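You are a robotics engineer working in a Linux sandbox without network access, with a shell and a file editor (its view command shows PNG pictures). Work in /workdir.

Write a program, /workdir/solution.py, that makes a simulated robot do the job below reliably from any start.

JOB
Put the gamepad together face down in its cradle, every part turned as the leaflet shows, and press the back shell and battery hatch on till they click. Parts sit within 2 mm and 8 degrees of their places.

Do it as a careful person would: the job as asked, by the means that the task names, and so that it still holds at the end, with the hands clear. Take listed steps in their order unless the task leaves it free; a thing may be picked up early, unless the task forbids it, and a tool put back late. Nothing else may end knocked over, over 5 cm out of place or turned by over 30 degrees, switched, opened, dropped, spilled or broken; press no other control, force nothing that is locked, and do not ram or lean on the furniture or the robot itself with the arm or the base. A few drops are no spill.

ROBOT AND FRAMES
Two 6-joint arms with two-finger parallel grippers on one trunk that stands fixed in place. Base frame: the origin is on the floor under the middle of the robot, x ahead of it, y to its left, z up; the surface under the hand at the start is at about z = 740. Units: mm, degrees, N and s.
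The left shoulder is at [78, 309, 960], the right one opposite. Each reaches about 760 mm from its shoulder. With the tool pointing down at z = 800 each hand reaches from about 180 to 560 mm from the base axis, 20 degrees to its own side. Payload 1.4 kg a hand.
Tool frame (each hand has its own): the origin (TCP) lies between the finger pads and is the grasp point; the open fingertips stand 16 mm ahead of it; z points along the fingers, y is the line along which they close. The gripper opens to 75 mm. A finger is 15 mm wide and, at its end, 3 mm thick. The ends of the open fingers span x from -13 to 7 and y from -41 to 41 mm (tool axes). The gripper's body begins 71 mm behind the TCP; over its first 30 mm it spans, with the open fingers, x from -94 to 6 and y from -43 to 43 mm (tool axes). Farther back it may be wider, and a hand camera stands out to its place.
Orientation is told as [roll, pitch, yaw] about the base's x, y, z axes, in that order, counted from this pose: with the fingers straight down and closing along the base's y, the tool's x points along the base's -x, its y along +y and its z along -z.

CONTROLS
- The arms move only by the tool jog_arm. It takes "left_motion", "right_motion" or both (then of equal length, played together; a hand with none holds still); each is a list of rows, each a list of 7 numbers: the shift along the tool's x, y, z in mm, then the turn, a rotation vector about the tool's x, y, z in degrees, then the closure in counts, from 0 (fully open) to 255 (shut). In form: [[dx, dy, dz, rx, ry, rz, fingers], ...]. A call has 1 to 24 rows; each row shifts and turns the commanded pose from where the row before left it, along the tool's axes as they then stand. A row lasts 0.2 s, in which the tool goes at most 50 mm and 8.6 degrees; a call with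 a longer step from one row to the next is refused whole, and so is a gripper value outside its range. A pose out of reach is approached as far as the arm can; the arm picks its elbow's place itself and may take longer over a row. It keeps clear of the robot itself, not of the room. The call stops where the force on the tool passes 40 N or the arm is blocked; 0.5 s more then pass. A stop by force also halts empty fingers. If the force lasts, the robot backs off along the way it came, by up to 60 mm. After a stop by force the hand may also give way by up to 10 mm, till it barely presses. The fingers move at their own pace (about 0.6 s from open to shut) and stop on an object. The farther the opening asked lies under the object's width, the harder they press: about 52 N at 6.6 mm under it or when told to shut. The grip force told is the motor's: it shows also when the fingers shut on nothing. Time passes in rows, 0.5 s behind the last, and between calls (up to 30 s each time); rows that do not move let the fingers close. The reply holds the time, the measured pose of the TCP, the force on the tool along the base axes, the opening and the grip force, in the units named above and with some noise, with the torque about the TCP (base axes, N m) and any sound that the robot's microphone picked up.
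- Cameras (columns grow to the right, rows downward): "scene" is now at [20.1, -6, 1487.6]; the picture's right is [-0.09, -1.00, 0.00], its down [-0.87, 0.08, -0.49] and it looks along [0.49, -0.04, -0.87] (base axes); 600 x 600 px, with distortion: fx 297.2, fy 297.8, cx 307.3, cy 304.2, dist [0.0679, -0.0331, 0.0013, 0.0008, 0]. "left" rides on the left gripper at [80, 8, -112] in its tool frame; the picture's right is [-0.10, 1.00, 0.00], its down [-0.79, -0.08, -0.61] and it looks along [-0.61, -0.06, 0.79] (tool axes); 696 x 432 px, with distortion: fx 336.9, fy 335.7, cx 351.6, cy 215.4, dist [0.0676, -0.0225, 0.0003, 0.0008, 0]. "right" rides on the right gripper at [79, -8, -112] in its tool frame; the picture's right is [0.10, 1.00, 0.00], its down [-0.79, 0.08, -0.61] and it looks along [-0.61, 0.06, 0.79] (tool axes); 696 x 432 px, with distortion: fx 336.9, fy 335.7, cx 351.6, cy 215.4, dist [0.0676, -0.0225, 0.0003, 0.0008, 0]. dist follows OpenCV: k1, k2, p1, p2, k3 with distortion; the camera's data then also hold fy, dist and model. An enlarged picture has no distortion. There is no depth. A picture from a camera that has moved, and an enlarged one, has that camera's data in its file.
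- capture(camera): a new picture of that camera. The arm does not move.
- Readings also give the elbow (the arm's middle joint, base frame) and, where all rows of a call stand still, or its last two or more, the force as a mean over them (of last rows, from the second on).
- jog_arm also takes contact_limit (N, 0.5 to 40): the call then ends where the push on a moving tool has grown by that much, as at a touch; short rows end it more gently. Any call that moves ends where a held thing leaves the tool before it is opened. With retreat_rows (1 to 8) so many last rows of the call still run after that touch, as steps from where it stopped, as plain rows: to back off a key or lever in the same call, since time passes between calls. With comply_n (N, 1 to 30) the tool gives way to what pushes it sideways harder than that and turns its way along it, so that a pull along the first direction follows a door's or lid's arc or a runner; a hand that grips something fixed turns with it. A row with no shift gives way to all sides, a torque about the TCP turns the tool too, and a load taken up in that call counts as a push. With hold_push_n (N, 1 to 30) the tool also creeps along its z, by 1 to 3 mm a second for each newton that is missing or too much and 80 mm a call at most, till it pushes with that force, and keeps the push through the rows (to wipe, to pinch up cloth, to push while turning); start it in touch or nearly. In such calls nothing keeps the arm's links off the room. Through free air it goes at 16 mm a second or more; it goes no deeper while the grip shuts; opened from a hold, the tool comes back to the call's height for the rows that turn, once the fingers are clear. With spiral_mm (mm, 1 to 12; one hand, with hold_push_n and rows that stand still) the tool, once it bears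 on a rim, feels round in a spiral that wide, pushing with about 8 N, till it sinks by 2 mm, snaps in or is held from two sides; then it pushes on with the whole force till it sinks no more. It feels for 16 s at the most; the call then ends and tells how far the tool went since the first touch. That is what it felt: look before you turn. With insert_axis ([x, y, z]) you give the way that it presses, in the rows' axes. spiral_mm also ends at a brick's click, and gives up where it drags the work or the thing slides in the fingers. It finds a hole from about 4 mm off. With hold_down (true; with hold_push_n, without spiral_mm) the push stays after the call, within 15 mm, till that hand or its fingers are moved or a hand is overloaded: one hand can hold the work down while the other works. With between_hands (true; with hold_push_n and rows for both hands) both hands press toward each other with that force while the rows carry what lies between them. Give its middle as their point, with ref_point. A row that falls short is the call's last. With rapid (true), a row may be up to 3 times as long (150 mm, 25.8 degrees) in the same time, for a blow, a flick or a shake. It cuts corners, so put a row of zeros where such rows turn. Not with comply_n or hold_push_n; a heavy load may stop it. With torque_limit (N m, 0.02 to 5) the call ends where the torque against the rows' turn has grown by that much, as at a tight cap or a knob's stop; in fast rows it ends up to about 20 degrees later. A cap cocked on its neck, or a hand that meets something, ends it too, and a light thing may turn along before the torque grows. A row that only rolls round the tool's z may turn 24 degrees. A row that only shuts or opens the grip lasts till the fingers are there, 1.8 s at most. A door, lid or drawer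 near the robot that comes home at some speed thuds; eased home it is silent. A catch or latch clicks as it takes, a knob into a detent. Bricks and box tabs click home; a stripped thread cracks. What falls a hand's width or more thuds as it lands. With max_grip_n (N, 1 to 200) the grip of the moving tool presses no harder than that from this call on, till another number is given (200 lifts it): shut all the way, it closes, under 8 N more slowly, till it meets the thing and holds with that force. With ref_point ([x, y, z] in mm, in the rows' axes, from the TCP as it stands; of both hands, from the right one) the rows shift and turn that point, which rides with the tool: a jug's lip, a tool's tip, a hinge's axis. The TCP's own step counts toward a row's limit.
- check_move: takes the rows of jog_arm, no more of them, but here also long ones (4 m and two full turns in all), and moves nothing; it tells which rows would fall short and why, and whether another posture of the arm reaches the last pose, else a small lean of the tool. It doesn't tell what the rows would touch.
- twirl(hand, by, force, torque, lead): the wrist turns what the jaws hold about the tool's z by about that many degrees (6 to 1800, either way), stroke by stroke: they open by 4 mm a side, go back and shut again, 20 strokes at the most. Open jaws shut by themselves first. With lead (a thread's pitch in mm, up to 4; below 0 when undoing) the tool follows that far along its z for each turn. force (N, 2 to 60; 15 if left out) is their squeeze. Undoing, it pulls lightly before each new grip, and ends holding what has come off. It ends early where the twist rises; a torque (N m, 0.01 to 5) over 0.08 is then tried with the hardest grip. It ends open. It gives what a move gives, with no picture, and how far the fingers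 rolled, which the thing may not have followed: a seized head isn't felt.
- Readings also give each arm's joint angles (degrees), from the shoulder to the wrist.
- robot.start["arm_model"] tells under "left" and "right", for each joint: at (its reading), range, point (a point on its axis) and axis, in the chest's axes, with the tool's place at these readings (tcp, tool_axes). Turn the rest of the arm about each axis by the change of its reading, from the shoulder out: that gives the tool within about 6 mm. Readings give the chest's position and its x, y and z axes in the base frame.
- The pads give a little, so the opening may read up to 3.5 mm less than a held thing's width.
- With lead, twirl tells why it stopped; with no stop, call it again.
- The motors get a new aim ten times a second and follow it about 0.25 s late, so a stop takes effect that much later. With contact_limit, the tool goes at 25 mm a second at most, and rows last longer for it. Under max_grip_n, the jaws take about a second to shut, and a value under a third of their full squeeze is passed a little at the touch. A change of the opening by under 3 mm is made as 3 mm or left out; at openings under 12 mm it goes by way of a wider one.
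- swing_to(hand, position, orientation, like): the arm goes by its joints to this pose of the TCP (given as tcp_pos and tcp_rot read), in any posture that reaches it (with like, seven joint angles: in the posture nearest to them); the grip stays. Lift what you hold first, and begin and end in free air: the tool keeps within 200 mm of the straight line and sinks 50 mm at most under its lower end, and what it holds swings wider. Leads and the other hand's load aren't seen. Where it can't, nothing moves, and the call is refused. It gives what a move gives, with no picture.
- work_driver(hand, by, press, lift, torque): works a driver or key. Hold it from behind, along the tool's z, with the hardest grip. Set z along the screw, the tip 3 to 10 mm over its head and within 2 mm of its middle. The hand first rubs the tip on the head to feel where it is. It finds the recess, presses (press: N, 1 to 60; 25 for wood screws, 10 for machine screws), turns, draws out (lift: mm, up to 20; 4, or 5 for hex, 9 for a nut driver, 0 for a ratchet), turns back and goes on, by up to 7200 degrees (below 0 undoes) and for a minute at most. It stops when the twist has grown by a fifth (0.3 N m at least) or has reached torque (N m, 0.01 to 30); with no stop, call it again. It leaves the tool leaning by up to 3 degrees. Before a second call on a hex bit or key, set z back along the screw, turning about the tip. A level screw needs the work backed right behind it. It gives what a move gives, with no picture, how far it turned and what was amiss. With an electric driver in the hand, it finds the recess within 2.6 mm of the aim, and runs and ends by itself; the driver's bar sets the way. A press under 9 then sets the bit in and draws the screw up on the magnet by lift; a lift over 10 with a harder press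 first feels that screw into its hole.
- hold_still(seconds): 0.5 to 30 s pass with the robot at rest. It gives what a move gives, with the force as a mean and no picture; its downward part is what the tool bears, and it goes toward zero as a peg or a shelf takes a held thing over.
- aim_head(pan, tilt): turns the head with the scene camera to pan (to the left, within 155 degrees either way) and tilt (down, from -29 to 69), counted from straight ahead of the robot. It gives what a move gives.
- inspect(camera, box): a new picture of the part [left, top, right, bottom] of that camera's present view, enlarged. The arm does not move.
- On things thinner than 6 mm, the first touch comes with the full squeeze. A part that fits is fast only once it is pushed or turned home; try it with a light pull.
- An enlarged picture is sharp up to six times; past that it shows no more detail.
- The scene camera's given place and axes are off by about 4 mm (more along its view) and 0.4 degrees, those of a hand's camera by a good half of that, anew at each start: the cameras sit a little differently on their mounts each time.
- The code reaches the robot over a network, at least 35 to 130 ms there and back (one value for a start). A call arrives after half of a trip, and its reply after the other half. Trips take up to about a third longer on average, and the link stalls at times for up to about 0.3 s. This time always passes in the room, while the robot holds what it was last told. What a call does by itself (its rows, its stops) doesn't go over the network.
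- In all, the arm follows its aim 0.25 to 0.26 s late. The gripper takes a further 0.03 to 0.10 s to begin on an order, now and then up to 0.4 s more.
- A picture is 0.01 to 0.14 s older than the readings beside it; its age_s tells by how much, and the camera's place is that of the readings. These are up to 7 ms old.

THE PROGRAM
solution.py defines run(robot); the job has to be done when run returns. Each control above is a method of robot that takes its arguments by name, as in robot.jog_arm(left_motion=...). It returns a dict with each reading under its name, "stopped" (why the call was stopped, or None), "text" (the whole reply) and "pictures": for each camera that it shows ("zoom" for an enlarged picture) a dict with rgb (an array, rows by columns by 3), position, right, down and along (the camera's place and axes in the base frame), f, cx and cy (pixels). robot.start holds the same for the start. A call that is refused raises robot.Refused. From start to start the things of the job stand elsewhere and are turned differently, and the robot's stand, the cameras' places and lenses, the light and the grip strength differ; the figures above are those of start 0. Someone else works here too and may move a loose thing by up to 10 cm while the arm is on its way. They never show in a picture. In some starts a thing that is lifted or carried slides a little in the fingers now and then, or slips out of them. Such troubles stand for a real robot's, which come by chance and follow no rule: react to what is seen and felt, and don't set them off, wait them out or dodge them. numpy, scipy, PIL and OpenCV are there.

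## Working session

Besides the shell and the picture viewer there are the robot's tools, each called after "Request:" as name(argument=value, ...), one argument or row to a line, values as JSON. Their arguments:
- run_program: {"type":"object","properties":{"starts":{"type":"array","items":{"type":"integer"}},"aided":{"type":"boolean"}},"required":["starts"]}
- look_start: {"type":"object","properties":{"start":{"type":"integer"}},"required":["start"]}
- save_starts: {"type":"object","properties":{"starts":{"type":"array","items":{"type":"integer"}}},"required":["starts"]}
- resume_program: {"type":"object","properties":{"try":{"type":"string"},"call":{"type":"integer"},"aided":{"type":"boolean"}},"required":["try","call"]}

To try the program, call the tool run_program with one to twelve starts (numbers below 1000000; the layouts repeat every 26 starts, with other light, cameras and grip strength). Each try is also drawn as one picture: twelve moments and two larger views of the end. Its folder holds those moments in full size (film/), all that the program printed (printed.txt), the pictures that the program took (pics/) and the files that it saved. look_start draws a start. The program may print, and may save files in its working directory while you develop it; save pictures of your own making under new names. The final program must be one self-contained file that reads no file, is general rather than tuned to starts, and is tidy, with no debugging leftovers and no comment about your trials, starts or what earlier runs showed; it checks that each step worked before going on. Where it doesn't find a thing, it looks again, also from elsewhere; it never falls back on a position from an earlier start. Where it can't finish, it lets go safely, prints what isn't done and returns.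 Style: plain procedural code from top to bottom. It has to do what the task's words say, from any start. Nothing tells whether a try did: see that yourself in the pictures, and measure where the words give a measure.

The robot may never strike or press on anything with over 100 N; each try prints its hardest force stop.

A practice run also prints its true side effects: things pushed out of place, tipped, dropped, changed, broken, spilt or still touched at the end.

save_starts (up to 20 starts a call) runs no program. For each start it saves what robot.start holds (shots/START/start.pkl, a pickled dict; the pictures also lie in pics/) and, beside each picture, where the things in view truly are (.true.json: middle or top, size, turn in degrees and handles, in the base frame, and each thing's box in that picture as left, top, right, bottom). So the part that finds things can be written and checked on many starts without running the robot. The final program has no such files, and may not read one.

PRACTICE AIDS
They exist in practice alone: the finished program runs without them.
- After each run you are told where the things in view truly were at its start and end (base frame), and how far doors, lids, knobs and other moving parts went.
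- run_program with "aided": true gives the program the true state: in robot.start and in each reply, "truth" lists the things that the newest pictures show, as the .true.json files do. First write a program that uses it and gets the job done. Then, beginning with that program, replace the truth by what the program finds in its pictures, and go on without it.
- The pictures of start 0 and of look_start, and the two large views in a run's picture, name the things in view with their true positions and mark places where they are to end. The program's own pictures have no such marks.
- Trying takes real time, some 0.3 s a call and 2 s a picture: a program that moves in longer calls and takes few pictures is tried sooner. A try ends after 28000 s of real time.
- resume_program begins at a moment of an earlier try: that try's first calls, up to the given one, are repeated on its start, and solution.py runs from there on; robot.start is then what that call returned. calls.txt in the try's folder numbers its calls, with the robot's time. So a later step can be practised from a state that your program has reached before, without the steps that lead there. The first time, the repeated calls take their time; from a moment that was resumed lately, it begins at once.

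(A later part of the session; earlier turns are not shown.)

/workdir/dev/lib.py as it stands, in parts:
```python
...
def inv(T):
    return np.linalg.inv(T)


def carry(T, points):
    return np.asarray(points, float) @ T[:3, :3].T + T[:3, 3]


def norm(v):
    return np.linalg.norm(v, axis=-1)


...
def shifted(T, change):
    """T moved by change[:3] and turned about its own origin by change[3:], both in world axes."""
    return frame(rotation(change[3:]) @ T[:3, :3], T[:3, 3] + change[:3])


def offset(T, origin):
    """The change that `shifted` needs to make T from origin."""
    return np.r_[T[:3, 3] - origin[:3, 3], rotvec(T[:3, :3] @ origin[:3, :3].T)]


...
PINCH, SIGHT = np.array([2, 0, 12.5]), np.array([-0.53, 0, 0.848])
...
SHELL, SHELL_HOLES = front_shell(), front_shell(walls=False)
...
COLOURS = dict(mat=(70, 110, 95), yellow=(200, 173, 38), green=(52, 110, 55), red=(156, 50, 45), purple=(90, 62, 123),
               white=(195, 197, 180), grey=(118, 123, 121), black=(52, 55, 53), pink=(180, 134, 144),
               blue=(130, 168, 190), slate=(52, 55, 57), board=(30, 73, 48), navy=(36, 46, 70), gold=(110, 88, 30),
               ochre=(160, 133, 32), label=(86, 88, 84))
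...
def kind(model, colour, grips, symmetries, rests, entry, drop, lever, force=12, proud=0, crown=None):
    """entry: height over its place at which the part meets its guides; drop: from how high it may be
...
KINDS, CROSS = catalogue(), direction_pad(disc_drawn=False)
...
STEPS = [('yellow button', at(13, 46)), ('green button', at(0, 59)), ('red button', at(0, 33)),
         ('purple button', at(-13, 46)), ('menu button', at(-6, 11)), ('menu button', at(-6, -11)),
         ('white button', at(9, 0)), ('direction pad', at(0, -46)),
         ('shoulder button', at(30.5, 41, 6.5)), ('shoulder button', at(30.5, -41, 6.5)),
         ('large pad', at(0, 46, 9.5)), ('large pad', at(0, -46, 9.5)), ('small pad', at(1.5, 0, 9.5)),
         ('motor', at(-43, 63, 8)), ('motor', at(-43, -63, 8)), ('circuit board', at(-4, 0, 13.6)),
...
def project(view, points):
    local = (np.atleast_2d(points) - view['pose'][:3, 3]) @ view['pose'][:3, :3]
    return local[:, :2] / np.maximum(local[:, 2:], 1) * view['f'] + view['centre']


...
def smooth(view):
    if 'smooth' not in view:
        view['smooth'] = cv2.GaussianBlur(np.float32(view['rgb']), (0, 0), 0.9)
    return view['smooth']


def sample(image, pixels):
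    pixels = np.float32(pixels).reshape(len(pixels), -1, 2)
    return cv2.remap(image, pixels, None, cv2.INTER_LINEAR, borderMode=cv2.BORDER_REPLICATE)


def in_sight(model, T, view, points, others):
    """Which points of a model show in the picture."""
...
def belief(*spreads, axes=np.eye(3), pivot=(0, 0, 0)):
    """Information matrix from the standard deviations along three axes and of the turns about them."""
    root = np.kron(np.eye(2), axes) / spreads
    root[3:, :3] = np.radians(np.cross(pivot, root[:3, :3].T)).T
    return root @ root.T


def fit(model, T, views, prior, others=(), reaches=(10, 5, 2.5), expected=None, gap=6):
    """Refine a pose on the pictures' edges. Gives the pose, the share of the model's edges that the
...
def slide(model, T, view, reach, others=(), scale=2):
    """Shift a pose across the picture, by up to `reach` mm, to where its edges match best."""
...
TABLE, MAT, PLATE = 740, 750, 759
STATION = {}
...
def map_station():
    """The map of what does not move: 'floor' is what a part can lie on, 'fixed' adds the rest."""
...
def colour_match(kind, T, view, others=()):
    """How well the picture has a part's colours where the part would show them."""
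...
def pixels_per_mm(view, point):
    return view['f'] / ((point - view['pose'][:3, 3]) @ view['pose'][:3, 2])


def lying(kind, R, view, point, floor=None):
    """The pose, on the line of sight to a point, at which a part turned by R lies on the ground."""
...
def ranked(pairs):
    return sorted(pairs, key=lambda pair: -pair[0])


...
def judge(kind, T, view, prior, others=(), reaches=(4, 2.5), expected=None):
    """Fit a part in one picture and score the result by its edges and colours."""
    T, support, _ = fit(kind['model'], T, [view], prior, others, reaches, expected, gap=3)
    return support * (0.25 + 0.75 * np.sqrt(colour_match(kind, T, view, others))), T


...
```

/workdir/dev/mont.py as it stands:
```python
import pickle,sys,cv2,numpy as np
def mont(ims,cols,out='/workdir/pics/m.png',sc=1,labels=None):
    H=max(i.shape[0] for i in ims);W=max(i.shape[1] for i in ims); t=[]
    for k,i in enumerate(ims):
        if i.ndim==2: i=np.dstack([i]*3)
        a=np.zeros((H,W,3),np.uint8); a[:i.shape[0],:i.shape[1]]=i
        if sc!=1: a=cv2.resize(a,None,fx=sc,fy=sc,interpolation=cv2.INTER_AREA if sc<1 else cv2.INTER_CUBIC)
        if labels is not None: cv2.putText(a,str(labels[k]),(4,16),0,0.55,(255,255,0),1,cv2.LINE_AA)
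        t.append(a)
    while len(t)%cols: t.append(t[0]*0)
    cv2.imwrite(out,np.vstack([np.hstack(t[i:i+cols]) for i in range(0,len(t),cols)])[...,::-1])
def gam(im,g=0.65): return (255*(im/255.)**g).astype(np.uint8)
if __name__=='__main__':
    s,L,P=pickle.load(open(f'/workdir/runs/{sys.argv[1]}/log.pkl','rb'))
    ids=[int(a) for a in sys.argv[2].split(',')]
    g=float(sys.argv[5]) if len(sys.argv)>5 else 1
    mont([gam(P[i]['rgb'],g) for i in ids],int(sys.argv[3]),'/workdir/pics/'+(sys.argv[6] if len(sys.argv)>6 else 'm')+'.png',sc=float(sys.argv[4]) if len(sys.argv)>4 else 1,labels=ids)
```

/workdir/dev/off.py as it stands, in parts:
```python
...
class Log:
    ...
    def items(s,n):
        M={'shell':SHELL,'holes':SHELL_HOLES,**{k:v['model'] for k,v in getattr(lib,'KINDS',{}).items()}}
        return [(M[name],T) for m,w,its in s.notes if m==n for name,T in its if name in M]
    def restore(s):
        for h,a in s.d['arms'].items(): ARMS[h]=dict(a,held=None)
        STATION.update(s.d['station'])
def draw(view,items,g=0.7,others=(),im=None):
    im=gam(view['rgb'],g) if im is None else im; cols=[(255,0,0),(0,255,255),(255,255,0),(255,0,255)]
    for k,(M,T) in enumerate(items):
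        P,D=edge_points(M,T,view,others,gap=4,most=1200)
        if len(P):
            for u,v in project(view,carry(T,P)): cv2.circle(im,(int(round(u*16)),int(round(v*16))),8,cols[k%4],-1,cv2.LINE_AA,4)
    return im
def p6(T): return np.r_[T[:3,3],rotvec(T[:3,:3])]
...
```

```bash
cd /workdir/dev
cat > inhole.py <<'E'
from off import *
import re, lib
def cases(run, starts):
    out=[]
    for s in starts:
        L=Log(f'{run}_start{s}'); lines=open(L.dir+'/notes.txt').read().split('\n'); n=-1; last=None; placed=[]
        for l in lines:
            if ' STEP ' in l[:12]: n+=1
            m=re.match(r'c\d+ held #(\d+) .* off=\[(.*?)\]',l)
            if m: last=(int(m.group(1)),np.array(m.group(2).split(),float))
            m=re.match(r'c\d+ observed \[(.*?)\]',l)
            if m: obs=np.array(m.group(1).split(),float)
            m=re.match(r'c\d+ SEAT (.*?) #\d+ score=([\d.]+) off=\[(.*?)\]',l)
            if m and n<16 and norm(np.array(m.group(3).split(),float)[:2])<1 and obs[2]<KINDS[STEPS[n][0]]['entry']-2.5: out.append((f'{run}_start{s}',n,*last,obs))
    return out
def job(c):
    run,n,i,off,obs=c; L=Log(run); L.restore(); view=L[i]; name,seat=STEPS[n]; kind=KINDS[name]; T=view['tool']
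    its=L.items(i); S0=its[0][1]; P0=its[1][1]; gripped=shifted(inv(T)@P0,-off)
    hiding=[(KINDS[k]['model'],S0@p) for k,p in STEPS[:n]]
    sight=P0[:3,3]-view['pose'][:3,3]; slant=np.degrees(np.arccos(-sight[2]/norm(sight))); a=sight[:2]/norm(sight[:2]); b=np.array([-a[1],a[0]])
    expected=shifted(STATION['cradle'],offset(S0,STATION['cradle'])*[1,1,0,0,0,1]); scale=pixels_per_mm(view,S0[:3,3])
    Ss=[fit(SHELL,S0,[view],belief(d,d,z,t,t,0.3),hiding+[(kind['model'],P0)],(max(.5*scale,4),4,2.5),expected)[0] for d,z,t in BASES]
    pinch=carry(T,PINCH)
    Ps=[judge(kind,P0,view,belief(*sp,axes=T[:3,:3],pivot=pinch-P0[:3,3]),[(SHELL,S0)]+hiding,(5,3,2.5),T@gripped)[1] for sp in HELDS]
    r=np.array([[[ (P[:2,3]-(S@seat)[:2,3])@v for v in (a,b)] for P in Ps] for S in Ss])
    return run,n,slant,r,[S[2,3]-PLATE for S in Ss],[(P[:3,3]-(T@gripped)[:3,3])@sight/norm(sight) for P in Ps]
BASES=[(0.7,0.2,0.2),(1,0.5,0.3),(1.5,1.2,0.5),(3,3,1)]
HELDS=[(0.8,0.4,0.5,0.8,2,0.8),(0.4,0.4,0.25,0.8,2,0.8),(1.3,0.5,1.3,0.8,2,0.8),(3,1,3,0.8,2,0.8)]
if __name__=='__main__':
    from multiprocessing import Pool
    C=cases(sys.argv[1],[int(s) for s in sys.argv[2].split(',')]); R=Pool(2).map(job,C); pickle.dump(R,open('/tmp/inhole.pkl','wb'))
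    sl=np.array([r[2] for r in R]); A=np.array([r[3] for r in R])
    for lo,hi in((0,40),(40,52),(52,90)):
        m=(sl>=lo)&(sl<hi); print('slant',lo,hi,m.sum()); print(np.c_[A[m][...,0].mean(0),np.sqrt((A[m][...,0]**2).mean(0)),np.sqrt((A[m][...,1]**2).mean(0))])
    print('z',np.mean([r[4] for r in R],0),np.std([r[4] for r in R],0),'depth',np.mean([r[5] for r in R],0),np.std([r[5] for r in R],0))
E
time python3 inhole.py 027 0,3,4,6,7,9
```

```text
slant 0 40 28
[[ 0.22  0.18  0.15  0.12  0.63  0.64  0.59  0.61  1.18  1.19  1.18  1.18]
 [ 0.11  0.07  0.04  0.01  0.58  0.59  0.55  0.58  1.18  1.18  1.18  1.18]
 [ 0.03 -0.01 -0.04 -0.07  0.58  0.56  0.55  0.59  1.18  1.18  1.18  1.18]
 [-0.02 -0.05 -0.09 -0.12  0.62  0.56  0.6   0.65  1.19  1.19  1.19  1.19]]
slant 40 52 19
[[ 1.06  1.14  0.8   0.39  1.22  1.33  0.93  0.78  0.31  0.31  0.32  0.34]
 [ 0.79  0.87  0.53  0.12  1.03  1.14  0.73  0.66  0.27  0.27  0.28  0.3 ]
 [ 0.58  0.66  0.32 -0.09  0.88  0.99  0.59  0.69  0.26  0.26  0.27  0.29]
 [ 0.52  0.6   0.26 -0.15  0.84  0.95  0.57  0.72  0.26  0.27  0.27  0.29]]
slant 52 90 17
[[ 0.58  0.65  0.47  0.06  0.99  1.05  0.83  0.83  0.4   0.4   0.4   0.4 ]
 [ 0.24  0.32  0.13 -0.27  0.86  0.91  0.67  0.84  0.34  0.35  0.34  0.34]
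 [ 0.06  0.14 -0.05 -0.45  0.82  0.87  0.64  0.89  0.33  0.34  0.33  0.33]
 [-0.01  0.06 -0.12 -0.53  0.81  0.85  0.65  0.93  0.33  0.34  0.33  0.33]]
z [-0.13 -0.4  -0.59 -0.66] [0.12 0.26 0.35 0.4 ] depth [-0.15 -0.08 -0.33 -0.64] [0.36 0.25 0.56 0.98]
real	0m25.527s
user	0m38.451s
sys	0m3.503s
```

```bash
cd /workdir/dev; cat > t1.py <<'E'
from off import *
import lib
L=Log('027_start9'); L.restore(); STATION['shell']=STATION['cradle']; map_station()
kind=KINDS['motor']; view=L[204]; T0=L.items(204)[0][1]
prev=shifted(T0,-np.array([-15.03,-6.04,9.96,0.58,0.07,90.73])); print(p6(prev))
res=[]
for R in kind['lies']:
    if R[2,0]<-0.9:
        P=lying(kind,R,view,prev[:3,3]); P,_=slide(kind['model'],P,view,8,(),4)
        s,P=judge(kind,P,view,belief(3,3,3,5,5,20),(),(12,8,4,2.5)); res.append((s,P))
for s,P in ranked(res)[:5]: print(round(s,2),p6(P),colour_match(kind,P,view))
mont([draw(view,[(kind['model'],P)]) for s,P in ranked(res)[:2]]+[draw(view,[(kind['model'],prev)])],3,sc=0.7)
P=ranked(res)[0][1]
for n in ('gold','black','label'):
    m=(kind['tints']==COLOURS[n]).all(1); m[m]=in_sight(kind['model'],P,view,kind['skin'][m],())
    if m.any(): print(n,np.percentile(sample(smooth(view),project(view,carry(P,kind['skin'][m])))[:,0]*STATION['gain','right'],[25,50,75],axis=0))
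E
python3 t1.py
```

```text
[673.59 -59.78 749.71 -11.87  89.84  11.28]
0.45 [659.11 -65.52 758.09 -79.77  66.07  82.71] 0.5134726000548357
0.42 [658.12 -65.98 758.95  56.13  76.49 -58.9 ] 0.4568366856393565
0.41 [662.93 -63.83 754.87 -18.42  93.62  17.22] 0.5770774586375892
0.4 [662.7  -63.86 755.06 -18.22  92.92  18.66] 0.5750980825822697
0.4 [659.63 -64.38 757.24 -11.21  90.3   12.55] 0.5478115107464271
gold [[ 45.72  47.21  19.81]
 [122.54 104.    42.87]
 [148.04 132.64  78.28]]
black [[17.44 18.56 16.17]
 [26.98 28.12 25.81]
 [44.87 47.44 46.  ]]
label [[67.16 70.19 65.48]
 [67.16 70.19 65.48]
 [67.16 70.19 65.48]]
```

View /workdir/pics/m.png

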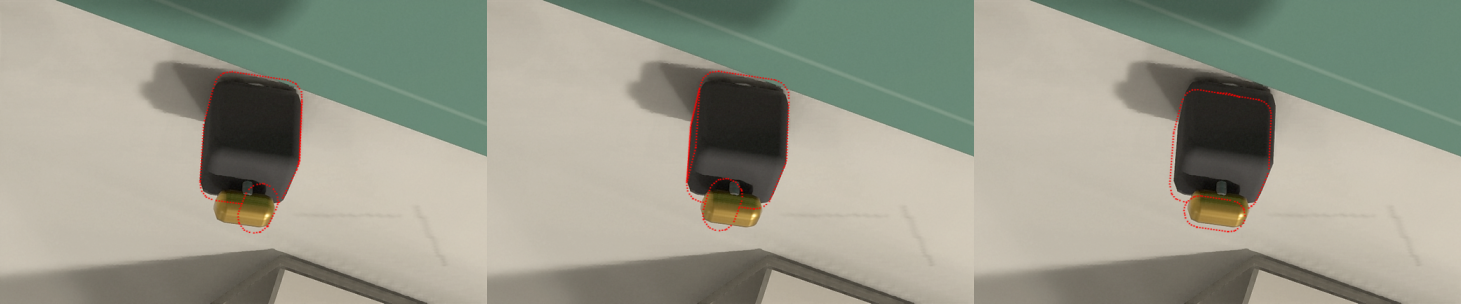

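```bash
cd /workdir/dev; for s in 0 4 6 7 9; do grep -E "examine motor" ../runs/027_start$s/notes.txt | awk -v s=$s '{printf "%s:%s %s  ", s,$4,$5}'; echo; done; cat parts.py | head -50
```

```text
6:#188 score=0.64  6:#189 score=0.70  6:#197 score=0.68  6:#198 score=0.61  
7:#203 score=0.62  7:#204 score=0.68  7:#212 score=0.66  7:#213 score=0.64  
9:#204 score=0.42  9:#205 score=0.38  9:#207 score=0.43  9:#208 score=0.36  9:#210 score=0.43  9:#211 score=0.35  9:#212 score=0.40  9:#214 score=0.42  9:#215 score=0.37  9:#217 score=0.43  9:#218 score=0.40  9:#220 score=0.38  9:#221 score=0.40  9:#223 score=0.42  9:#224 score=0.35  9:#226 score=0.45  9:#227 score=0.42  9:#231 score=0.25  9:#232 score=0.30  9:#233 score=0.31  9:#235 score=0.49  9:#236 score=0.37  9:#244 score=0.60  9:#245 score=0.56  
from bund import *
def ring(x,y,r,z,n=16,up=1): return line(level(circle(x,y,r,n),z),(0,0,up))
def button(rf=6.5,rc=5,ct=0.5,cc=1.6,ch=1.6,zb=-7,zm=0,zt=7,cm=0.05):
    return shape([solid(lathe(0,0,[(rc-cc,zb),(rc,zb+ch),(rc,zm+1)])),solid(lathe(0,0,[(rf,zm),(rf,zt-ct),(rf-ct,zt)]))])
def menu(fx=9,fy=15,cx=4.6,cy=11.6,rf=0.6,rc=1.3,zb=-6.6,zm=-0.3,zt=6.7):
    return shape([solid(block((0,0,(zb+3)/2),(cx,cy,3-zb),rc)),solid(block((0,0,(zm+zt)/2),(fx,fy,zt-zm),rf))])
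def dpad(r=15.2,ct=0.6,reach=12.7,half=4.1,rc=0.9,zb=-7,zm=0,zt=7):
    return shape([solid(block((0,0,(zb+3)/2),(a,b,3-zb),rc)) for a,b in ((2*reach,2*half),(2*half,2*reach))]+[solid(lathe(0,0,[(r,zm),(r,zt-ct),(r-ct,zt)]))])
def shoulder(x0=-5.8,x1=1.9,w=26,h=13,hx=-2.6,hr=2,cx=3.9,ct=3.6,cw=25.4,chh=12.6,cr=1.5,cz=0,r=0.5):
    return shape([prism(rectangle((x0+x1)/2,0,x1-x0,w,r),-h/2,h/2),solid(block((cx,0,cz),(ct,cw,chh),cr))],[ring(hx,0,hr,h/2),ring(hx,0,hr,-h/2,up=-1)])
def large(w=40,r=6,h=5,hp=15,hr=2,dp=13,dr=3):
    return shape([prism(rectangle(0,0,w,w,r),-h/2,h/2)],[ring(i*hp,j*hp,hr,h/2) for i in (1,-1) for j in (1,-1)]+[ring(x*dp,y*dp,dr,h/2) for x,y in ((1,0),(-1,0),(0,1),(0,-1))])
def small(l=29,w=42,r=5,h=5,hx=8.5,hy=16,hr=2,d1=7.5,d2=-7.5,dy=11,dr=2.7):
    return shape([prism(rectangle(0,0,l,w,r),-h/2,h/2)],[ring(hx,j*hy,hr,h/2) for j in (1,-1)]+[ring(x,y,dr,h/2) for x,y in ((d1,0),(d2,dy),(d2,-dy))])
def pcb(l=50,w=128,r=4,t=1.6,hx=-21,hy=30,hr=2.4,cx=-21,cl=6,cw=25,ch=3,ux=22,ul=7,uw=18,uh=3,kx=0,ky=0,kw=14,kh=1.5,sx=3.5,sy=-35,sl=14,sw=18,sh=2):
    return shape([prism(rectangle(0,0,l,w,r),-t,0),prism(rectangle(cx,0,cl,cw),-.1,ch),prism(rectangle(ux,0,ul,uw),-.1,uh),prism(rectangle(kx,ky,kw,kw),-.1,kh),prism(rectangle(sx,sy,sl,sw),-.1,sh)],[ring(hx,j*hy,hr,0) for j in (1,-1)])
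def cell(r=7,l=24,c=0.6,yb=11,nr=2.3,nl=0.8):
    R=spin(0,-90)
    body=lathe(0,0,[(r-c,-l),(r,c-l),(r,l-c),(r-c,l)])@R.T; nub=lathe(0,0,[(nr,l-1),(nr,l+nl)],12)@R.T
    m=solid(body); band=lathe(0,0,[(r,yb)])@R.T; e=line(band); n=(e[:,:3]+e[:,3:6])*[1,0,1]; e[:,6:9]=e[:,9:12]=n/norm(n)[:,None]
    return shape([m,solid(nub)],[e])
def back(h=13,c=2.5,cz=2.5,g=0,bx=-3,bl=35.5,bw=53,bh=21,t=1.5,te=1.5,dv=2.5,dz=21,fz=13.5,my=17.5,mx=8.2,mr=3.6,mh=1):
    O=inset(OUTLINE,g); top=inset(OUTLINE,g+c); rings=[level(O,0),level(O,h-cz),level(top,h)]
    sol=[]
    for m in (O[:,0]>-33.5-g,(O[:,1]>37)&(O[:,0]<5),(O[:,1]<-37)&(O[:,0]<5)):
        sol.append(solid(np.vstack([r[m] for r in rings]),drawn=False))
    a,b=rectangle(bx,0,bl,bw),rectangle(bx,0,bl-2*t,bw-2*te)
    sol+=[prism(np.vstack([a[[i,i-1]],b[[i,i-1]]]),h-1,bh,drawn=False) for i in range(4)]+[prism(rectangle(bx,0,dv,bw-1),h-1,dz)]
    lines=[loft(rings),loft([level(a,h-1),level(a,bh)]),line(level(b,bh))]
    for s in (1,-1): lines+=[line(level(cross(bx+s*mx,-s*my,mr,mh),fz)),line(level(rectangle(bx+s*mx,s*my,2*mh,2*mr),fz))]
    return shape(sol,lines)
def refine(L,build,ids,T,free=None,info=None,par=None,rounds=2,show=True,slide_mm=5,ps=1.0,sv=0.8,reach=(8,5,3,2.5,2)):
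    par=dict(defaults(build),**(par or {})); free=list(par) if free is None else free; V=[L[i] for i in ids]
    M=build(**par); Ts=[slide(M,T,v,slide_mm)[0] for v in V]
    for k in range(rounds):
        G=[dict(T=frame(T[:3,:3],t[:3,3]),T0=T,info=belief(sv,sv,sv,.3,.3,.5 if k else 3),obs=[(v,0,np.eye(4),())]) for v,t in zip(V,Ts)]
        if k<rounds-1: sys.stdout=open(os.devnull,'w')
        par=bundle(build,par,free,G,reach=reach if k==0 else (4,3,2.5,2),ps=ps); Ts=[g['T'] for g in G]
        sys.stdout=sys.__stdout__; offs=np.array([offset(t,T) for t in Ts]); T=shifted(T,offs.mean(0))
    print('  pose',p6(T),'scatter',offs.std(0))
    M=build(**par); return par,[draw(v,[(M,t)],0.5) for v,t in zip(V,Ts)]
but=lambda f,*no:[k for k in defaults(f) if k not in no]
if __name__=='__main__':
    L=Log('013_start1'); L.restore(); ims=[]
    def go(*a,pick=(0,1),**k):
        a=list(a); a[2]=(at(-3.2,2,-0.4) if a[1][0]<70 else at(-2.4,0.8))@a[2]; p,im=refine(L,*a,**k); ims.extend(im[i] for i in pick)
    go(button,range(58,64),at(354,84,757),but(button,'zt','cm','cc','ch'),pick=(0,))
    go(button,range(12,16),at(586,118,747)@frame(spin(0,180)),but(button,'zt','cm','ct'),pick=(0,),slide_mm=8)
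    go(menu,range(34,40),at(414,251,756.7,-81+90),but(menu,'zt'),pick=(0,))
    go(dpad,range(64,70),at(437,49,757,88),but(dpad,'zt'),pick=(0,))
```

```bash
cd /workdir; wc -l src/* dev/*.py | tail -80; cat dev/build.sh; cat dev/r1.py; cat dev/hook.py
```

```text
    14 dev/an2.py
    14 dev/an20.py
    12 dev/an21.py
     9 dev/an22.py
    10 dev/an23.py
    14 dev/an24.py
    17 dev/an3.py
    23 dev/an4.py
    27 dev/an5.py
    19 dev/an6.py
    11 dev/an8.py
     5 dev/an9.py
    18 dev/ba1.py
    15 dev/ba2.py
    41 dev/ba3.py
    26 dev/base0.py
    25 dev/bf.py
    42 dev/bund.py
    35 dev/bundle.py
    12 dev/cal1.py
    60 dev/cal2.py
    35 dev/cal3.py
    22 dev/cal4.py
    16 dev/cal5.py
    16 dev/drift.py
     5 dev/drift2.py
    18 dev/drift3.py
    11 dev/ed.py
    16 dev/ev.py
    12 dev/fin.py
    66 dev/hook.py
    35 dev/inhole.py
    26 dev/ins.py
    84 dev/k1.py
    29 dev/kin0.py
  1831 dev/lib.py
    11 dev/mm.py
    17 dev/mont.py
     6 dev/mv.py
    42 dev/off.py
    58 dev/parts.py
    31 dev/parts2.py
    11 dev/parts3.py
    20 dev/picks.py
    11 dev/plot.py
    20 dev/r1.py
    33 dev/r10.py
    17 dev/r2.py
    14 dev/r3.py
    17 dev/r4.py
    13 dev/r5.py
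    26 dev/r6.py
    17 dev/r7.py
    23 dev/r8.py
    21 dev/r9.py
     8 dev/t.py
    16 dev/t1.py
    19 dev/t12.py
    12 dev/t13.py
    28 dev/t14.py
     7 dev/t15.py
    25 dev/t16.py
     9 dev/t17.py
    10 dev/t18.py
    20 dev/t19.py
     7 dev/t20.py
     3 dev/t21.py
     9 dev/t22.py
     9 dev/t23.py
    11 dev/t24.py
    10 dev/t25.py
     7 dev/t26.py
    16 dev/t27.py
    40 dev/t8.py
    58 dev/t9.py
    22 dev/tp.py
    49 dev/ts.py
    29 dev/util.py
   121 dev/vis.py
  5574 total
#!/bin/bash
# usage: build.sh [extra.py]  -> solution.py with development hook ; lib.py for offline use
cd /workdir
(echo "import os; os.environ['OMP_NUM_THREADS']=os.environ['OPENBLAS_NUM_THREADS']='1'"; cat src/*.py $1 dev/hook.py) > solution.py
(cat src/*.py; echo "def note(*a,**k): pass") > dev/lib.py
python3 -c "import ast;ast.parse(open('solution.py').read())"
def run(robot):
    if not restore():
        start_arms(robot); start_cameras(robot)
        for hand in SIDE: swing(robot, hand, PARKED[hand])
        note('shell', find_shell(robot), STATION['cradle'])
        for hand in SIDE:
            calibrate(robot, hand)
            swing(robot, hand, PARKED[hand])
        survey(robot, KINDS)
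    for name, seat in STEPS[len(PLACED):]:
        checkpoint(str(len(PLACED)))
        note('STEP', name)
        try: fit_part(robot, name, seat)
        except Failure as why:
            note('FAILED', why); print('FAILED', name, why)
            for hand in SIDE:
                if ARMS[hand]['held']: return
            PLACED.append(dict(name=name, kind=KINDS[name], pose=seat))
    for hand in SIDE: park(robot, hand)
    note('final', view=snap(robot, 'scene', STATION['cradle'][:3, 3], 90))
# ---- development hook
import pickle, time, traceback
np.set_printoptions(precision=2, suppress=True, linewidth=220)
LOGF = open('notes.txt', 'w'); VIEWS = []; T0 = time.time(); NOTES = []; CALLS = [0]
def plain(view):
    v = {k: view[k] for k in ('camera', 'pose', 'f', 'size', 'centre', 'q', 'lash', 'opening', 'n', 'tool', 'call') if k in view}
    return v
def fmt(v):
    if isinstance(v, np.ndarray) and v.shape == (4, 4): return fmt(np.r_[v[:3, 3], rotvec(v[:3, :3])])
    if isinstance(v, np.ndarray): return '[' + ' '.join(f'{x:.2f}'.rstrip('0').rstrip('.') for x in v.ravel()) + ']'
    if isinstance(v, (float, np.floating)): return f'{v:.2f}'
    return str(v)
def note(*words, view=None, items=(), **kw):
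    names = {id(m): n for n, m in MODEL_NAMES().items()}
    if view is not None and 'n' in view: NOTES.append((view['n'], words, [(names.get(id(m)), T) for m, T in items]))
    print(f"c{CALLS[0]}", *map(fmt, words), *([f"#{view['n']}"] if view is not None and 'n' in view else []), *[f'{k}={fmt(v)}' for k, v in kw.items()], flush=True, file=LOGF)
def MODEL_NAMES():
    out = {'shell': SHELL, 'holes': SHELL_HOLES}
    for n, k in globals().get('KINDS', {}).items(): out[n] = k['model']
    return out
_snap = snap
def snap(robot, camera, *a, **kw):
    view = _snap(robot, camera, *a, **kw); view['n'] = len(VIEWS); view['call'] = CALLS[0]
    if camera in SIDE: view['tool'] = tool_pose(camera)
    VIEWS.append(plain(view)); return view
MOVES = []
_command = command
def command(robot, hand, aims, **kw):
    q0, a0 = ARMS[hand]['q'].copy(), inverse(hand, ARMS[hand]['aim'])
    ok = _command(robot, hand, aims, **kw); r = ARMS[hand]['reply']
    MOVES.append(dict(call=CALLS[0], hand=hand, q0=q0, a0=a0, aims=np.array(aims), q=ARMS[hand]['q'].copy(), motors=ARMS[hand]['motors'].copy(), force=r[hand + '_force'], moment=r[hand + '_moment'], joints=r[hand + '_joint angles'], t=r['t'], aim=ARMS[hand]['aim'].copy(), pose=read_pose(r, hand), opening=r[hand + '_grip_width'], tag=TAG[0]))
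    return ok
TAG = ['']
class Counted:
    def __init__(self, robot): self._r = robot; self.start = robot.start; self.Refused = robot.Refused; self.truth = []; self.log = []
    def __getattr__(self, name):
        def call(**kw):
            r = getattr(self._r, name)(**kw); CALLS[0] += 1
            if 'truth' in r: self.truth.append((CALLS[0], r['truth']))
            if r.get('stopped') or 'out of reach' in r.get('text', ''): note('STOPPED', r['stopped'], [l for l in r['text'].split('\n') if not l.startswith(('left_', 'right_', 'chest', 'head', 't:')) and 'allow a turn' not in l])
            elif name != 'inspect':
                extra = [l for l in r['text'].split('\n') if not l.startswith(('left_', 'right_', 'chest', 'head', 't:')) and 'allow a turn' not in l]
                if extra: note('TEXT', extra)
            return r
        return call
def checkpoint(name):
    strip = lambda p: p and {k: v for k, v in p.items() if k != 'kind'}
    pickle.dump(dict(call=CALLS[0], arms={h: dict(a, reply=None, held=strip(a['held'])) for h, a in ARMS.items()}, loose=[strip(p) for p in LOOSE], placed=[strip(p) for p in PLACED],
                     mistaken=MISTAKEN, station={k: v for k, v in STATION.items() if k not in ('floor', 'fixed')}), open(f'ck_{name}.pkl', 'wb'))
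def restore():
    import base64
    if 'RESUME' not in globals(): return False
    d = pickle.loads(base64.b64decode(RESUME)); full = lambda p: p and dict(p, kind=KINDS[p['name']])
    for h, a in d['arms'].items(): ARMS[h] = dict(a, held=full(a['held']))
    STATION.update(d['station']); map_station(); LOOSE[:] = map(full, d['loose']); PLACED[:] = map(full, d['placed']); MISTAKEN[:] = d['mistaken']; CALLS[0] = d['call']
    for p, (n, seat) in zip(PLACED, STEPS): p['pose'] = seat
    return True
_run = run
def run(robot):
    robot = Counted(robot)
    try: _run(robot)
    except Exception: traceback.print_exc(file=__import__('sys').stdout)
    finally:
        print('real', round(time.time() - T0), 'cpu', round(time.process_time()))
        pickle.dump(dict(moves=MOVES, views=VIEWS, notes=NOTES, truth=robot.truth, arms={h: {k: v for k, v in a.items() if k not in ('reply', 'held')} for h, a in ARMS.items()},
                         station={k: v for k, v in STATION.items() if k not in ('floor', 'fixed')}), open('log.pkl', 'wb'))
```

```bash
cd /workdir; cat src/a_geometry.py src/b_arm.py
```

```text
"""Assemble the gamepad in its cradle, in the leaflet's order.

Parts are found by fitting shape models to the edges in camera pictures. Each arm is first
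calibrated on the front shell. Every part is then picked up, measured in the fingers against the
shell, lowered into its place and checked there. Units are mm and degrees; poses are 4x4 matrices.
"""
import functools
import itertools

import cv2
import numpy as np
from scipy.optimize import least_squares
from scipy.spatial import ConvexHull, cKDTree
from scipy.spatial.transform import Rotation


# ---------------------------------------------------------------- geometry

def spin(axis, angle):
    """Rotation (or an array of them) about axis 0, 1 or 2."""
    c, s = np.cos(np.radians(angle)), np.sin(np.radians(angle))
    i, j = (axis + 1) % 3, (axis + 2) % 3
    R = np.zeros(np.shape(angle) + (3, 3))
    R[..., axis, axis], R[..., i, i], R[..., j, j], R[..., i, j], R[..., j, i] = 1, c, c, -s, s
    return R


def frame(R, p=(0, 0, 0)):
    T = np.zeros(np.shape(R)[:-2] + (4, 4))
    T[..., :3, :3], T[..., :3, 3], T[..., 3, 3] = R, p, 1
    return T


def at(x=0, y=0, z=0, yaw=0):
    return frame(spin(2, yaw), (x, y, z))


def inv(T):
    return np.linalg.inv(T)


def carry(T, points):
    return np.asarray(points, float) @ T[:3, :3].T + T[:3, 3]


def norm(v):
    return np.linalg.norm(v, axis=-1)


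def rotation(vector):
    return Rotation.from_rotvec(vector, degrees=True).as_matrix()


def rotvec(R):
    return Rotation.from_matrix(R).as_rotvec(degrees=True)


def shifted(T, change):
    """T moved by change[:3] and turned about its own origin by change[3:], both in world axes."""
    return frame(rotation(change[3:]) @ T[:3, :3], T[:3, 3] + change[:3])


def offset(T, origin):
    """The change that `shifted` needs to make T from origin."""
    return np.r_[T[:3, 3] - origin[:3, 3], rotvec(T[:3, :3] @ origin[:3, :3].T)]


def raised(T, height):
    return at(z=height) @ T


# ---------------------------------------------------------------- arms

SIDE = {'left': 1, 'right': -1}
DOWN = np.diag([-1., 1, -1])
LOWEST = np.array([-148, -88, 16, -88, 2, -118.])
HIGHEST = np.array([148, 118, 175, 88, 178, 118.])
UPPER_ARM, FOREARM, WRIST_DROP, WRIST_TO_TCP = 264, (245, 0, 60), (0, 0, -74), (-44, 0, -166.3)
ARMS = {}


class Failure(Exception):
    """A step that did not work."""


def chain(hand, q):
    """Tool pose at joint angles q, with a point on each joint's axis and that axis."""
    base = spin(2, q[0])
    first = np.array([60, 300. * SIDE[hand], 960])
    shoulder = first + base @ [20, 0, 0]
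    elbow = shoulder + base @ spin(1, q[1]) @ [0, 0, UPPER_ARM]
    fourth = elbow + base @ spin(1, q[1] + q[2] - 90) @ FOREARM
    link = base @ spin(1, q[1] + q[2] + q[3] - 180)
    wrist = fourth + link @ WRIST_DROP
    R = link @ spin(0, 90 - q[4]) @ spin(2, -q[5])
    points = np.array([first, shoulder, elbow, fourth, wrist, wrist])
    axes = np.array([[0, 0, 1], base[:, 1], base[:, 1], base[:, 1], -link[:, 0], -R[:, 2]])
    return frame(R @ DOWN, wrist + R @ WRIST_TO_TCP), points, axes


def forward(hand, q):
    return chain(hand, q)[0]


def inverse(hand, T):
    """Joint angles for a tool pose (or an array of them); NaN where the arm is too short."""
    R = T[..., :3, :3] @ DOWN
    wrist = T[..., :3, 3] - R @ WRIST_TO_TCP - [60, 300 * SIDE[hand], 960]
    pan = np.degrees(np.arctan2(wrist[..., 1], wrist[..., 0]))
    R = spin(2, -pan) @ R
    lean = np.degrees(np.arctan2(R[..., 0, 2], R[..., 2, 2]))
    R = spin(1, -lean) @ R
    roll = np.degrees(np.arctan2(-R[..., 1, 2], R[..., 2, 2]))
    twist = np.degrees(np.arctan2(R[..., 0, 1], R[..., 0, 0]))
    drop = spin(1, lean) @ WRIST_DROP
    out, up = norm(wrist[..., :2]) - 20 - drop[..., 0], wrist[..., 2] - drop[..., 2]
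    fore = norm(FOREARM)
    cosine = (out ** 2 + up ** 2 - UPPER_ARM ** 2 - fore ** 2) / (2 * UPPER_ARM * fore)
    bend = np.arccos(np.where(abs(cosine) < 1, cosine, np.nan))
    shoulder = np.degrees(np.arctan2(out, up) - np.arctan2(fore * np.sin(bend), UPPER_ARM + fore * np.cos(bend)))
    elbow = np.degrees(bend + np.arctan2(FOREARM[2], FOREARM[0]))
    return np.stack([pan, shoulder, elbow, lean + 180 - shoulder - elbow, 90 - roll, twist], -1)


def leeway(q):
    """Degrees left to the nearest joint limit; negative out of reach."""
    return np.nan_to_num(np.minimum(q - LOWEST, HIGHEST - q).min(-1), nan=-99)


def jacobian(hand, q, point):
    """Shift of a point that rides on the tool, and turn of the tool, per degree of each joint."""
    _, points, axes = chain(hand, q)
    return np.vstack([np.radians(np.cross(axes, point - points)).T, axes.T])


def load(hand, q):
    """Rough torque of the arm's own weight on each joint, N m."""
    T, points, axes = chain(hand, q)
    centres = np.vstack([points[0], (points[1:4] + points[2:5]) / 2, points[4], carry(T, [-40, 0, -100])])
    masses = np.triu(np.tile([0, 1.47, 0.98, 0.47, 0.4, 0.7], (6, 1)))
    moment = masses @ centres - masses.sum(1)[:, None] * points
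    return (axes * np.cross(moment, [0, 0, -9.81e-3])).sum(1)


def tool(point, yaw, pitch):
    """Tool pose with the fingers down, turned by yaw and leaning forward by pitch."""
    return frame(spin(2, yaw) @ spin(1, -pitch) @ DOWN, point)


def read_pose(reply, hand):
    R = Rotation.from_euler('xyz', reply[hand + '_tcp_rot'], degrees=True).as_matrix()
    return frame(R @ DOWN, reply[hand + '_tcp_pos'])


def told_camera(picture):
    u, _, vt = np.linalg.svd(np.c_[picture['right'], picture['down'], picture['along']])
    return frame(u @ vt, picture['position'])


# The motors' readings differ from the true pose. The correction holds each joint's offset and its give
# under load, and a shift and turn of the arm's base and of the tool.
OFFSET, GIVE, BASE, TIP = (slice(k, k + 6) for k in (0, 6, 12, 18))
USUAL_CORRECTION = np.r_[np.zeros(6), 0, 0.038, 0.058, 0.455, 0.95, 0.77, 0, 0, -1.7, 0, -1.07, 0, -1.2, 0, -0.5, 0, -0.1, 0]
CORRECTION_SPREAD = np.r_[0.8, 0.6, 0.5, 2.8, 2.8, 2.8, 0.001, 0.007, 0.02, 0.08, 0.1, 0.1,
                          11, 6, 1.5, 0.25, 0.35, 0.01, 0.5, 0.9, 0.4, 0.15, 0.15, 0.01]
BACKLASH = np.array([0.2, 0, 0, 0, 0.08, 0.08])
SHOULDER = np.eye(6)[1]


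def start_arms(robot):
    for hand in SIDE:
        T = read_pose(robot.start, hand)
        ARMS[hand] = dict(aim=T, q=inverse(hand, T), motors=inverse(hand, T), trim=np.tile(-0.4 * SHOULDER, (2, 1)),
                          closure=0, opening=robot.start[hand + '_grip_width'], held=None, correction=USUAL_CORRECTION,
                          told_mount=inv(T) @ told_camera(robot.start['pictures'][hand]))
        ARMS[hand]['mount'] = ARMS[hand]['told_mount']


def track(hand, T):
    """Take over a reading of the motors. The joints trail them by their backlash."""
    arm, motors = ARMS[hand], inverse(hand, T)
    if not np.isnan(motors).any():
        arm.update(motors=motors, q=np.clip(arm['q'], motors - BACKLASH, motors + BACKLASH))


def ends(hand, correction):
    """The correction's transforms at the arm's base and at the tool."""
    foot = at(60, 300 * SIDE[hand], 960)
    return shifted(foot, correction[BASE]) @ inv(foot), shifted(at(), correction[TIP])


def corrected(hand, q, correction):
    base, tip = ends(hand, correction)
    return base @ forward(hand, q + correction[OFFSET] + correction[GIVE] * load(hand, q)) @ tip


def tool_pose(hand):
    return corrected(hand, ARMS[hand]['q'], ARMS[hand]['correction'])


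def joints_for(hand, T):
    """Joint angles that bring the tool truly to T (or to an array of poses), but for the load."""
    correction = ARMS[hand]['correction']
    base, tip = ends(hand, correction)
    return inverse(hand, inv(base) @ T @ inv(tip)) - correction[OFFSET]


def exact_joints(hand, T):
    q = joints_for(hand, T)
    if leeway(q) < 0:
        raise Failure('a pose is out of reach')
    give = ARMS[hand]['correction'][GIVE]
    return q - give * load(hand, q - give * load(hand, q))


def command(robot, hand, aims, **options):
    """Send joint commands as rows, rounded as the robot rounds them. Tells whether all of them ran."""
    arm = ARMS[hand]
    for first in range(0, len(aims), 24):
        rows = []
        for q in aims[first:first + 24]:
            step = inv(arm['aim']) @ forward(hand, np.clip(q, LOWEST, HIGHEST))
            shift, turn = step[:3, 3].round(1), rotvec(step[:3, :3]).round(2)
            arm['aim'] = arm['aim'] @ frame(rotation(turn), shift)
            rows.append([*shift.tolist(), *turn.tolist(), arm['closure']])
        reply = arm['reply'] = robot.jog_arm(**{hand + '_motion': rows}, **options)
        track(hand, read_pose(reply, hand))
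        arm['opening'] = reply[hand + '_grip_width']
        if reply['stopped'] or 'out of reach' in reply['text']:
            arm['aim'] = read_pose(reply, hand)
            return False
    return True


def in_rows(hand, aims):
    """Fill in commands so that no step is longer than a row may be."""
    rows = []
    for last, q in zip(aims, aims[1:]):
        change = offset(forward(hand, q), forward(hand, last))
        count = int(max(norm(change[:3]) / 47, norm(change[3:]) / 8.1)) + 1
        rows += list(np.linspace(last, q, count + 1)[1:])
    return rows


def lead(hand, q, way):
    """How far each joint's command must be ahead of it to move it that way (+1 or -1)."""
    friction = np.array([0.3, 0.42, 0.6, 0.4, 0.62, 0.5]) + [0, 0.09, 0, 0.15, 0, 0] * abs(load(hand, q))
    return way * (friction + BACKLASH) + np.where(way > 0, *ARMS[hand]['trim'])


def follow(robot, hand, path, learn=False):
    """Go through a list of joint angles and end gently. A joint that moves is led by its friction; one
    that does not is commanded to the middle of its friction, so that it stays put."""
    arm = ARMS[hand]
    reached = turned = arm['q']
    aims, aim, way = [inverse(hand, arm['aim'])], arm['motors'] + arm['trim'].mean(0), np.zeros(6)
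    for q in path:
        step = q - reached
        moved = (abs(step) > 0.05) | (way * step > 0)
        turned = np.where(moved & (way * step < 0), reached, turned)
        way, reached = np.where(moved, np.sign(step), way), np.where(moved, q, reached)
        ahead = np.maximum(way * (q + lead(hand, q, way)), way * aims[-1] + 0.7 * abs(step))
        aim = np.where(moved, way * ahead, aim)
        aims.append(aim)
    aims[-1:] = [aims[-2] + (aim - aims[-2]) * share for share in (0.5, 0.85, 1, 1)]
    arm['q'] = turned
    if not command(robot, hand, in_rows(hand, aims)):
        raise Failure('the arm was stopped')
    if learn:
        miss = np.clip(path[-1] - arm['q'], -0.5, 0.5) * (way * (arm['q'] - turned) > 0.6)
        arm['trim'] += 0.15 * miss * [way > 0, way < 0]


def glide(robot, hand, goals, pace, learn=False):
    """Move the tool in straight lines through poses, `pace` mm a row."""
    path, T = [], tool_pose(hand)
    for goal in goals:
        change = offset(goal, T)
        count = int(max(norm(change[:3]) / pace, norm(change[3:]) / 5)) + 1
        path += [exact_joints(hand, shifted(T, change * k / count)) for k in range(1, count + 1)]
        T = goal
    follow(robot, hand, path, learn)


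def fine_step(hand, goal, local, weights):
    """The joint steps that take a point on the tool to its place at a goal close by. They use the
    shoulder and as few other joints as will do, since each joint that starts to slip adds scatter."""
    arm, T = ARMS[hand], tool_pose(hand)
    point, correction = carry(T, local), arm['correction']
    J = jacobian(hand, arm['q'] + correction[OFFSET], carry(inv(ends(hand, correction)[0]), point)) * weights[:, None]
    wish = np.r_[carry(goal, local) - point, offset(goal, T)[3:]] * weights
    scatter = 0.03 + (J ** 2).sum(0) * np.array([0.15, 0, 0.11, 0.08, 0.08, 0.1]) ** 2
    options = []
    for used in itertools.product((0, 1), (1,), *[(0, 1)] * 4):
        K = J * used
        steps = np.linalg.solve(K.T @ K + 0.01 * np.eye(6), K.T @ wish)
        options.append((((wish - K @ steps) ** 2).sum() + scatter @ used + 0.01 * steps @ steps, steps))
    note('  step', wish / weights, left=np.sqrt(options[0][0]), steps=min(options, key=lambda option: option[0])[1])
    return min(options, key=lambda option: option[0])[1]


def line_up(robot, hand, goal, local, weights, tries=5):
    """Nudge the arm till its shoulder alone can finish a small move. Gives the shoulder's step for that."""
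    steps = fine_step(hand, goal, local, weights)
    while tries and abs(steps * (1 - SHOULDER)).max() > 0.05:
        follow(robot, hand, [ARMS[hand]['q'] + steps * (1 - SHOULDER)])
        steps, tries = fine_step(hand, goal, local, weights), tries - 1
    return steps[1]


def dip(robot, hand, angle):
    """Move by the shoulder alone, which keeps the tool on an exact arc."""
    follow(robot, hand, list(ARMS[hand]['q'] + np.linspace(0, angle * SHOULDER, int(abs(angle) / 0.25) + 2)[1:]))


def on_arc(hand, T, height):
    """The pose that is so much higher than T on the shoulder's arc."""
    angle = np.degrees(height / norm(T[:2, 3] - [80, 300 * SIDE[hand]]))
    return corrected(hand, exact_joints(hand, T) - angle * SHOULDER, ARMS[hand]['correction'])


def set_fingers(robot, hand, opening, rows=1, **options):
    ARMS[hand]['closure'] = int(np.clip(round(255 * (1 - opening / 75)), 0, 255))
    command(robot, hand, [inverse(hand, ARMS[hand]['aim'])] * rows, **options)
```

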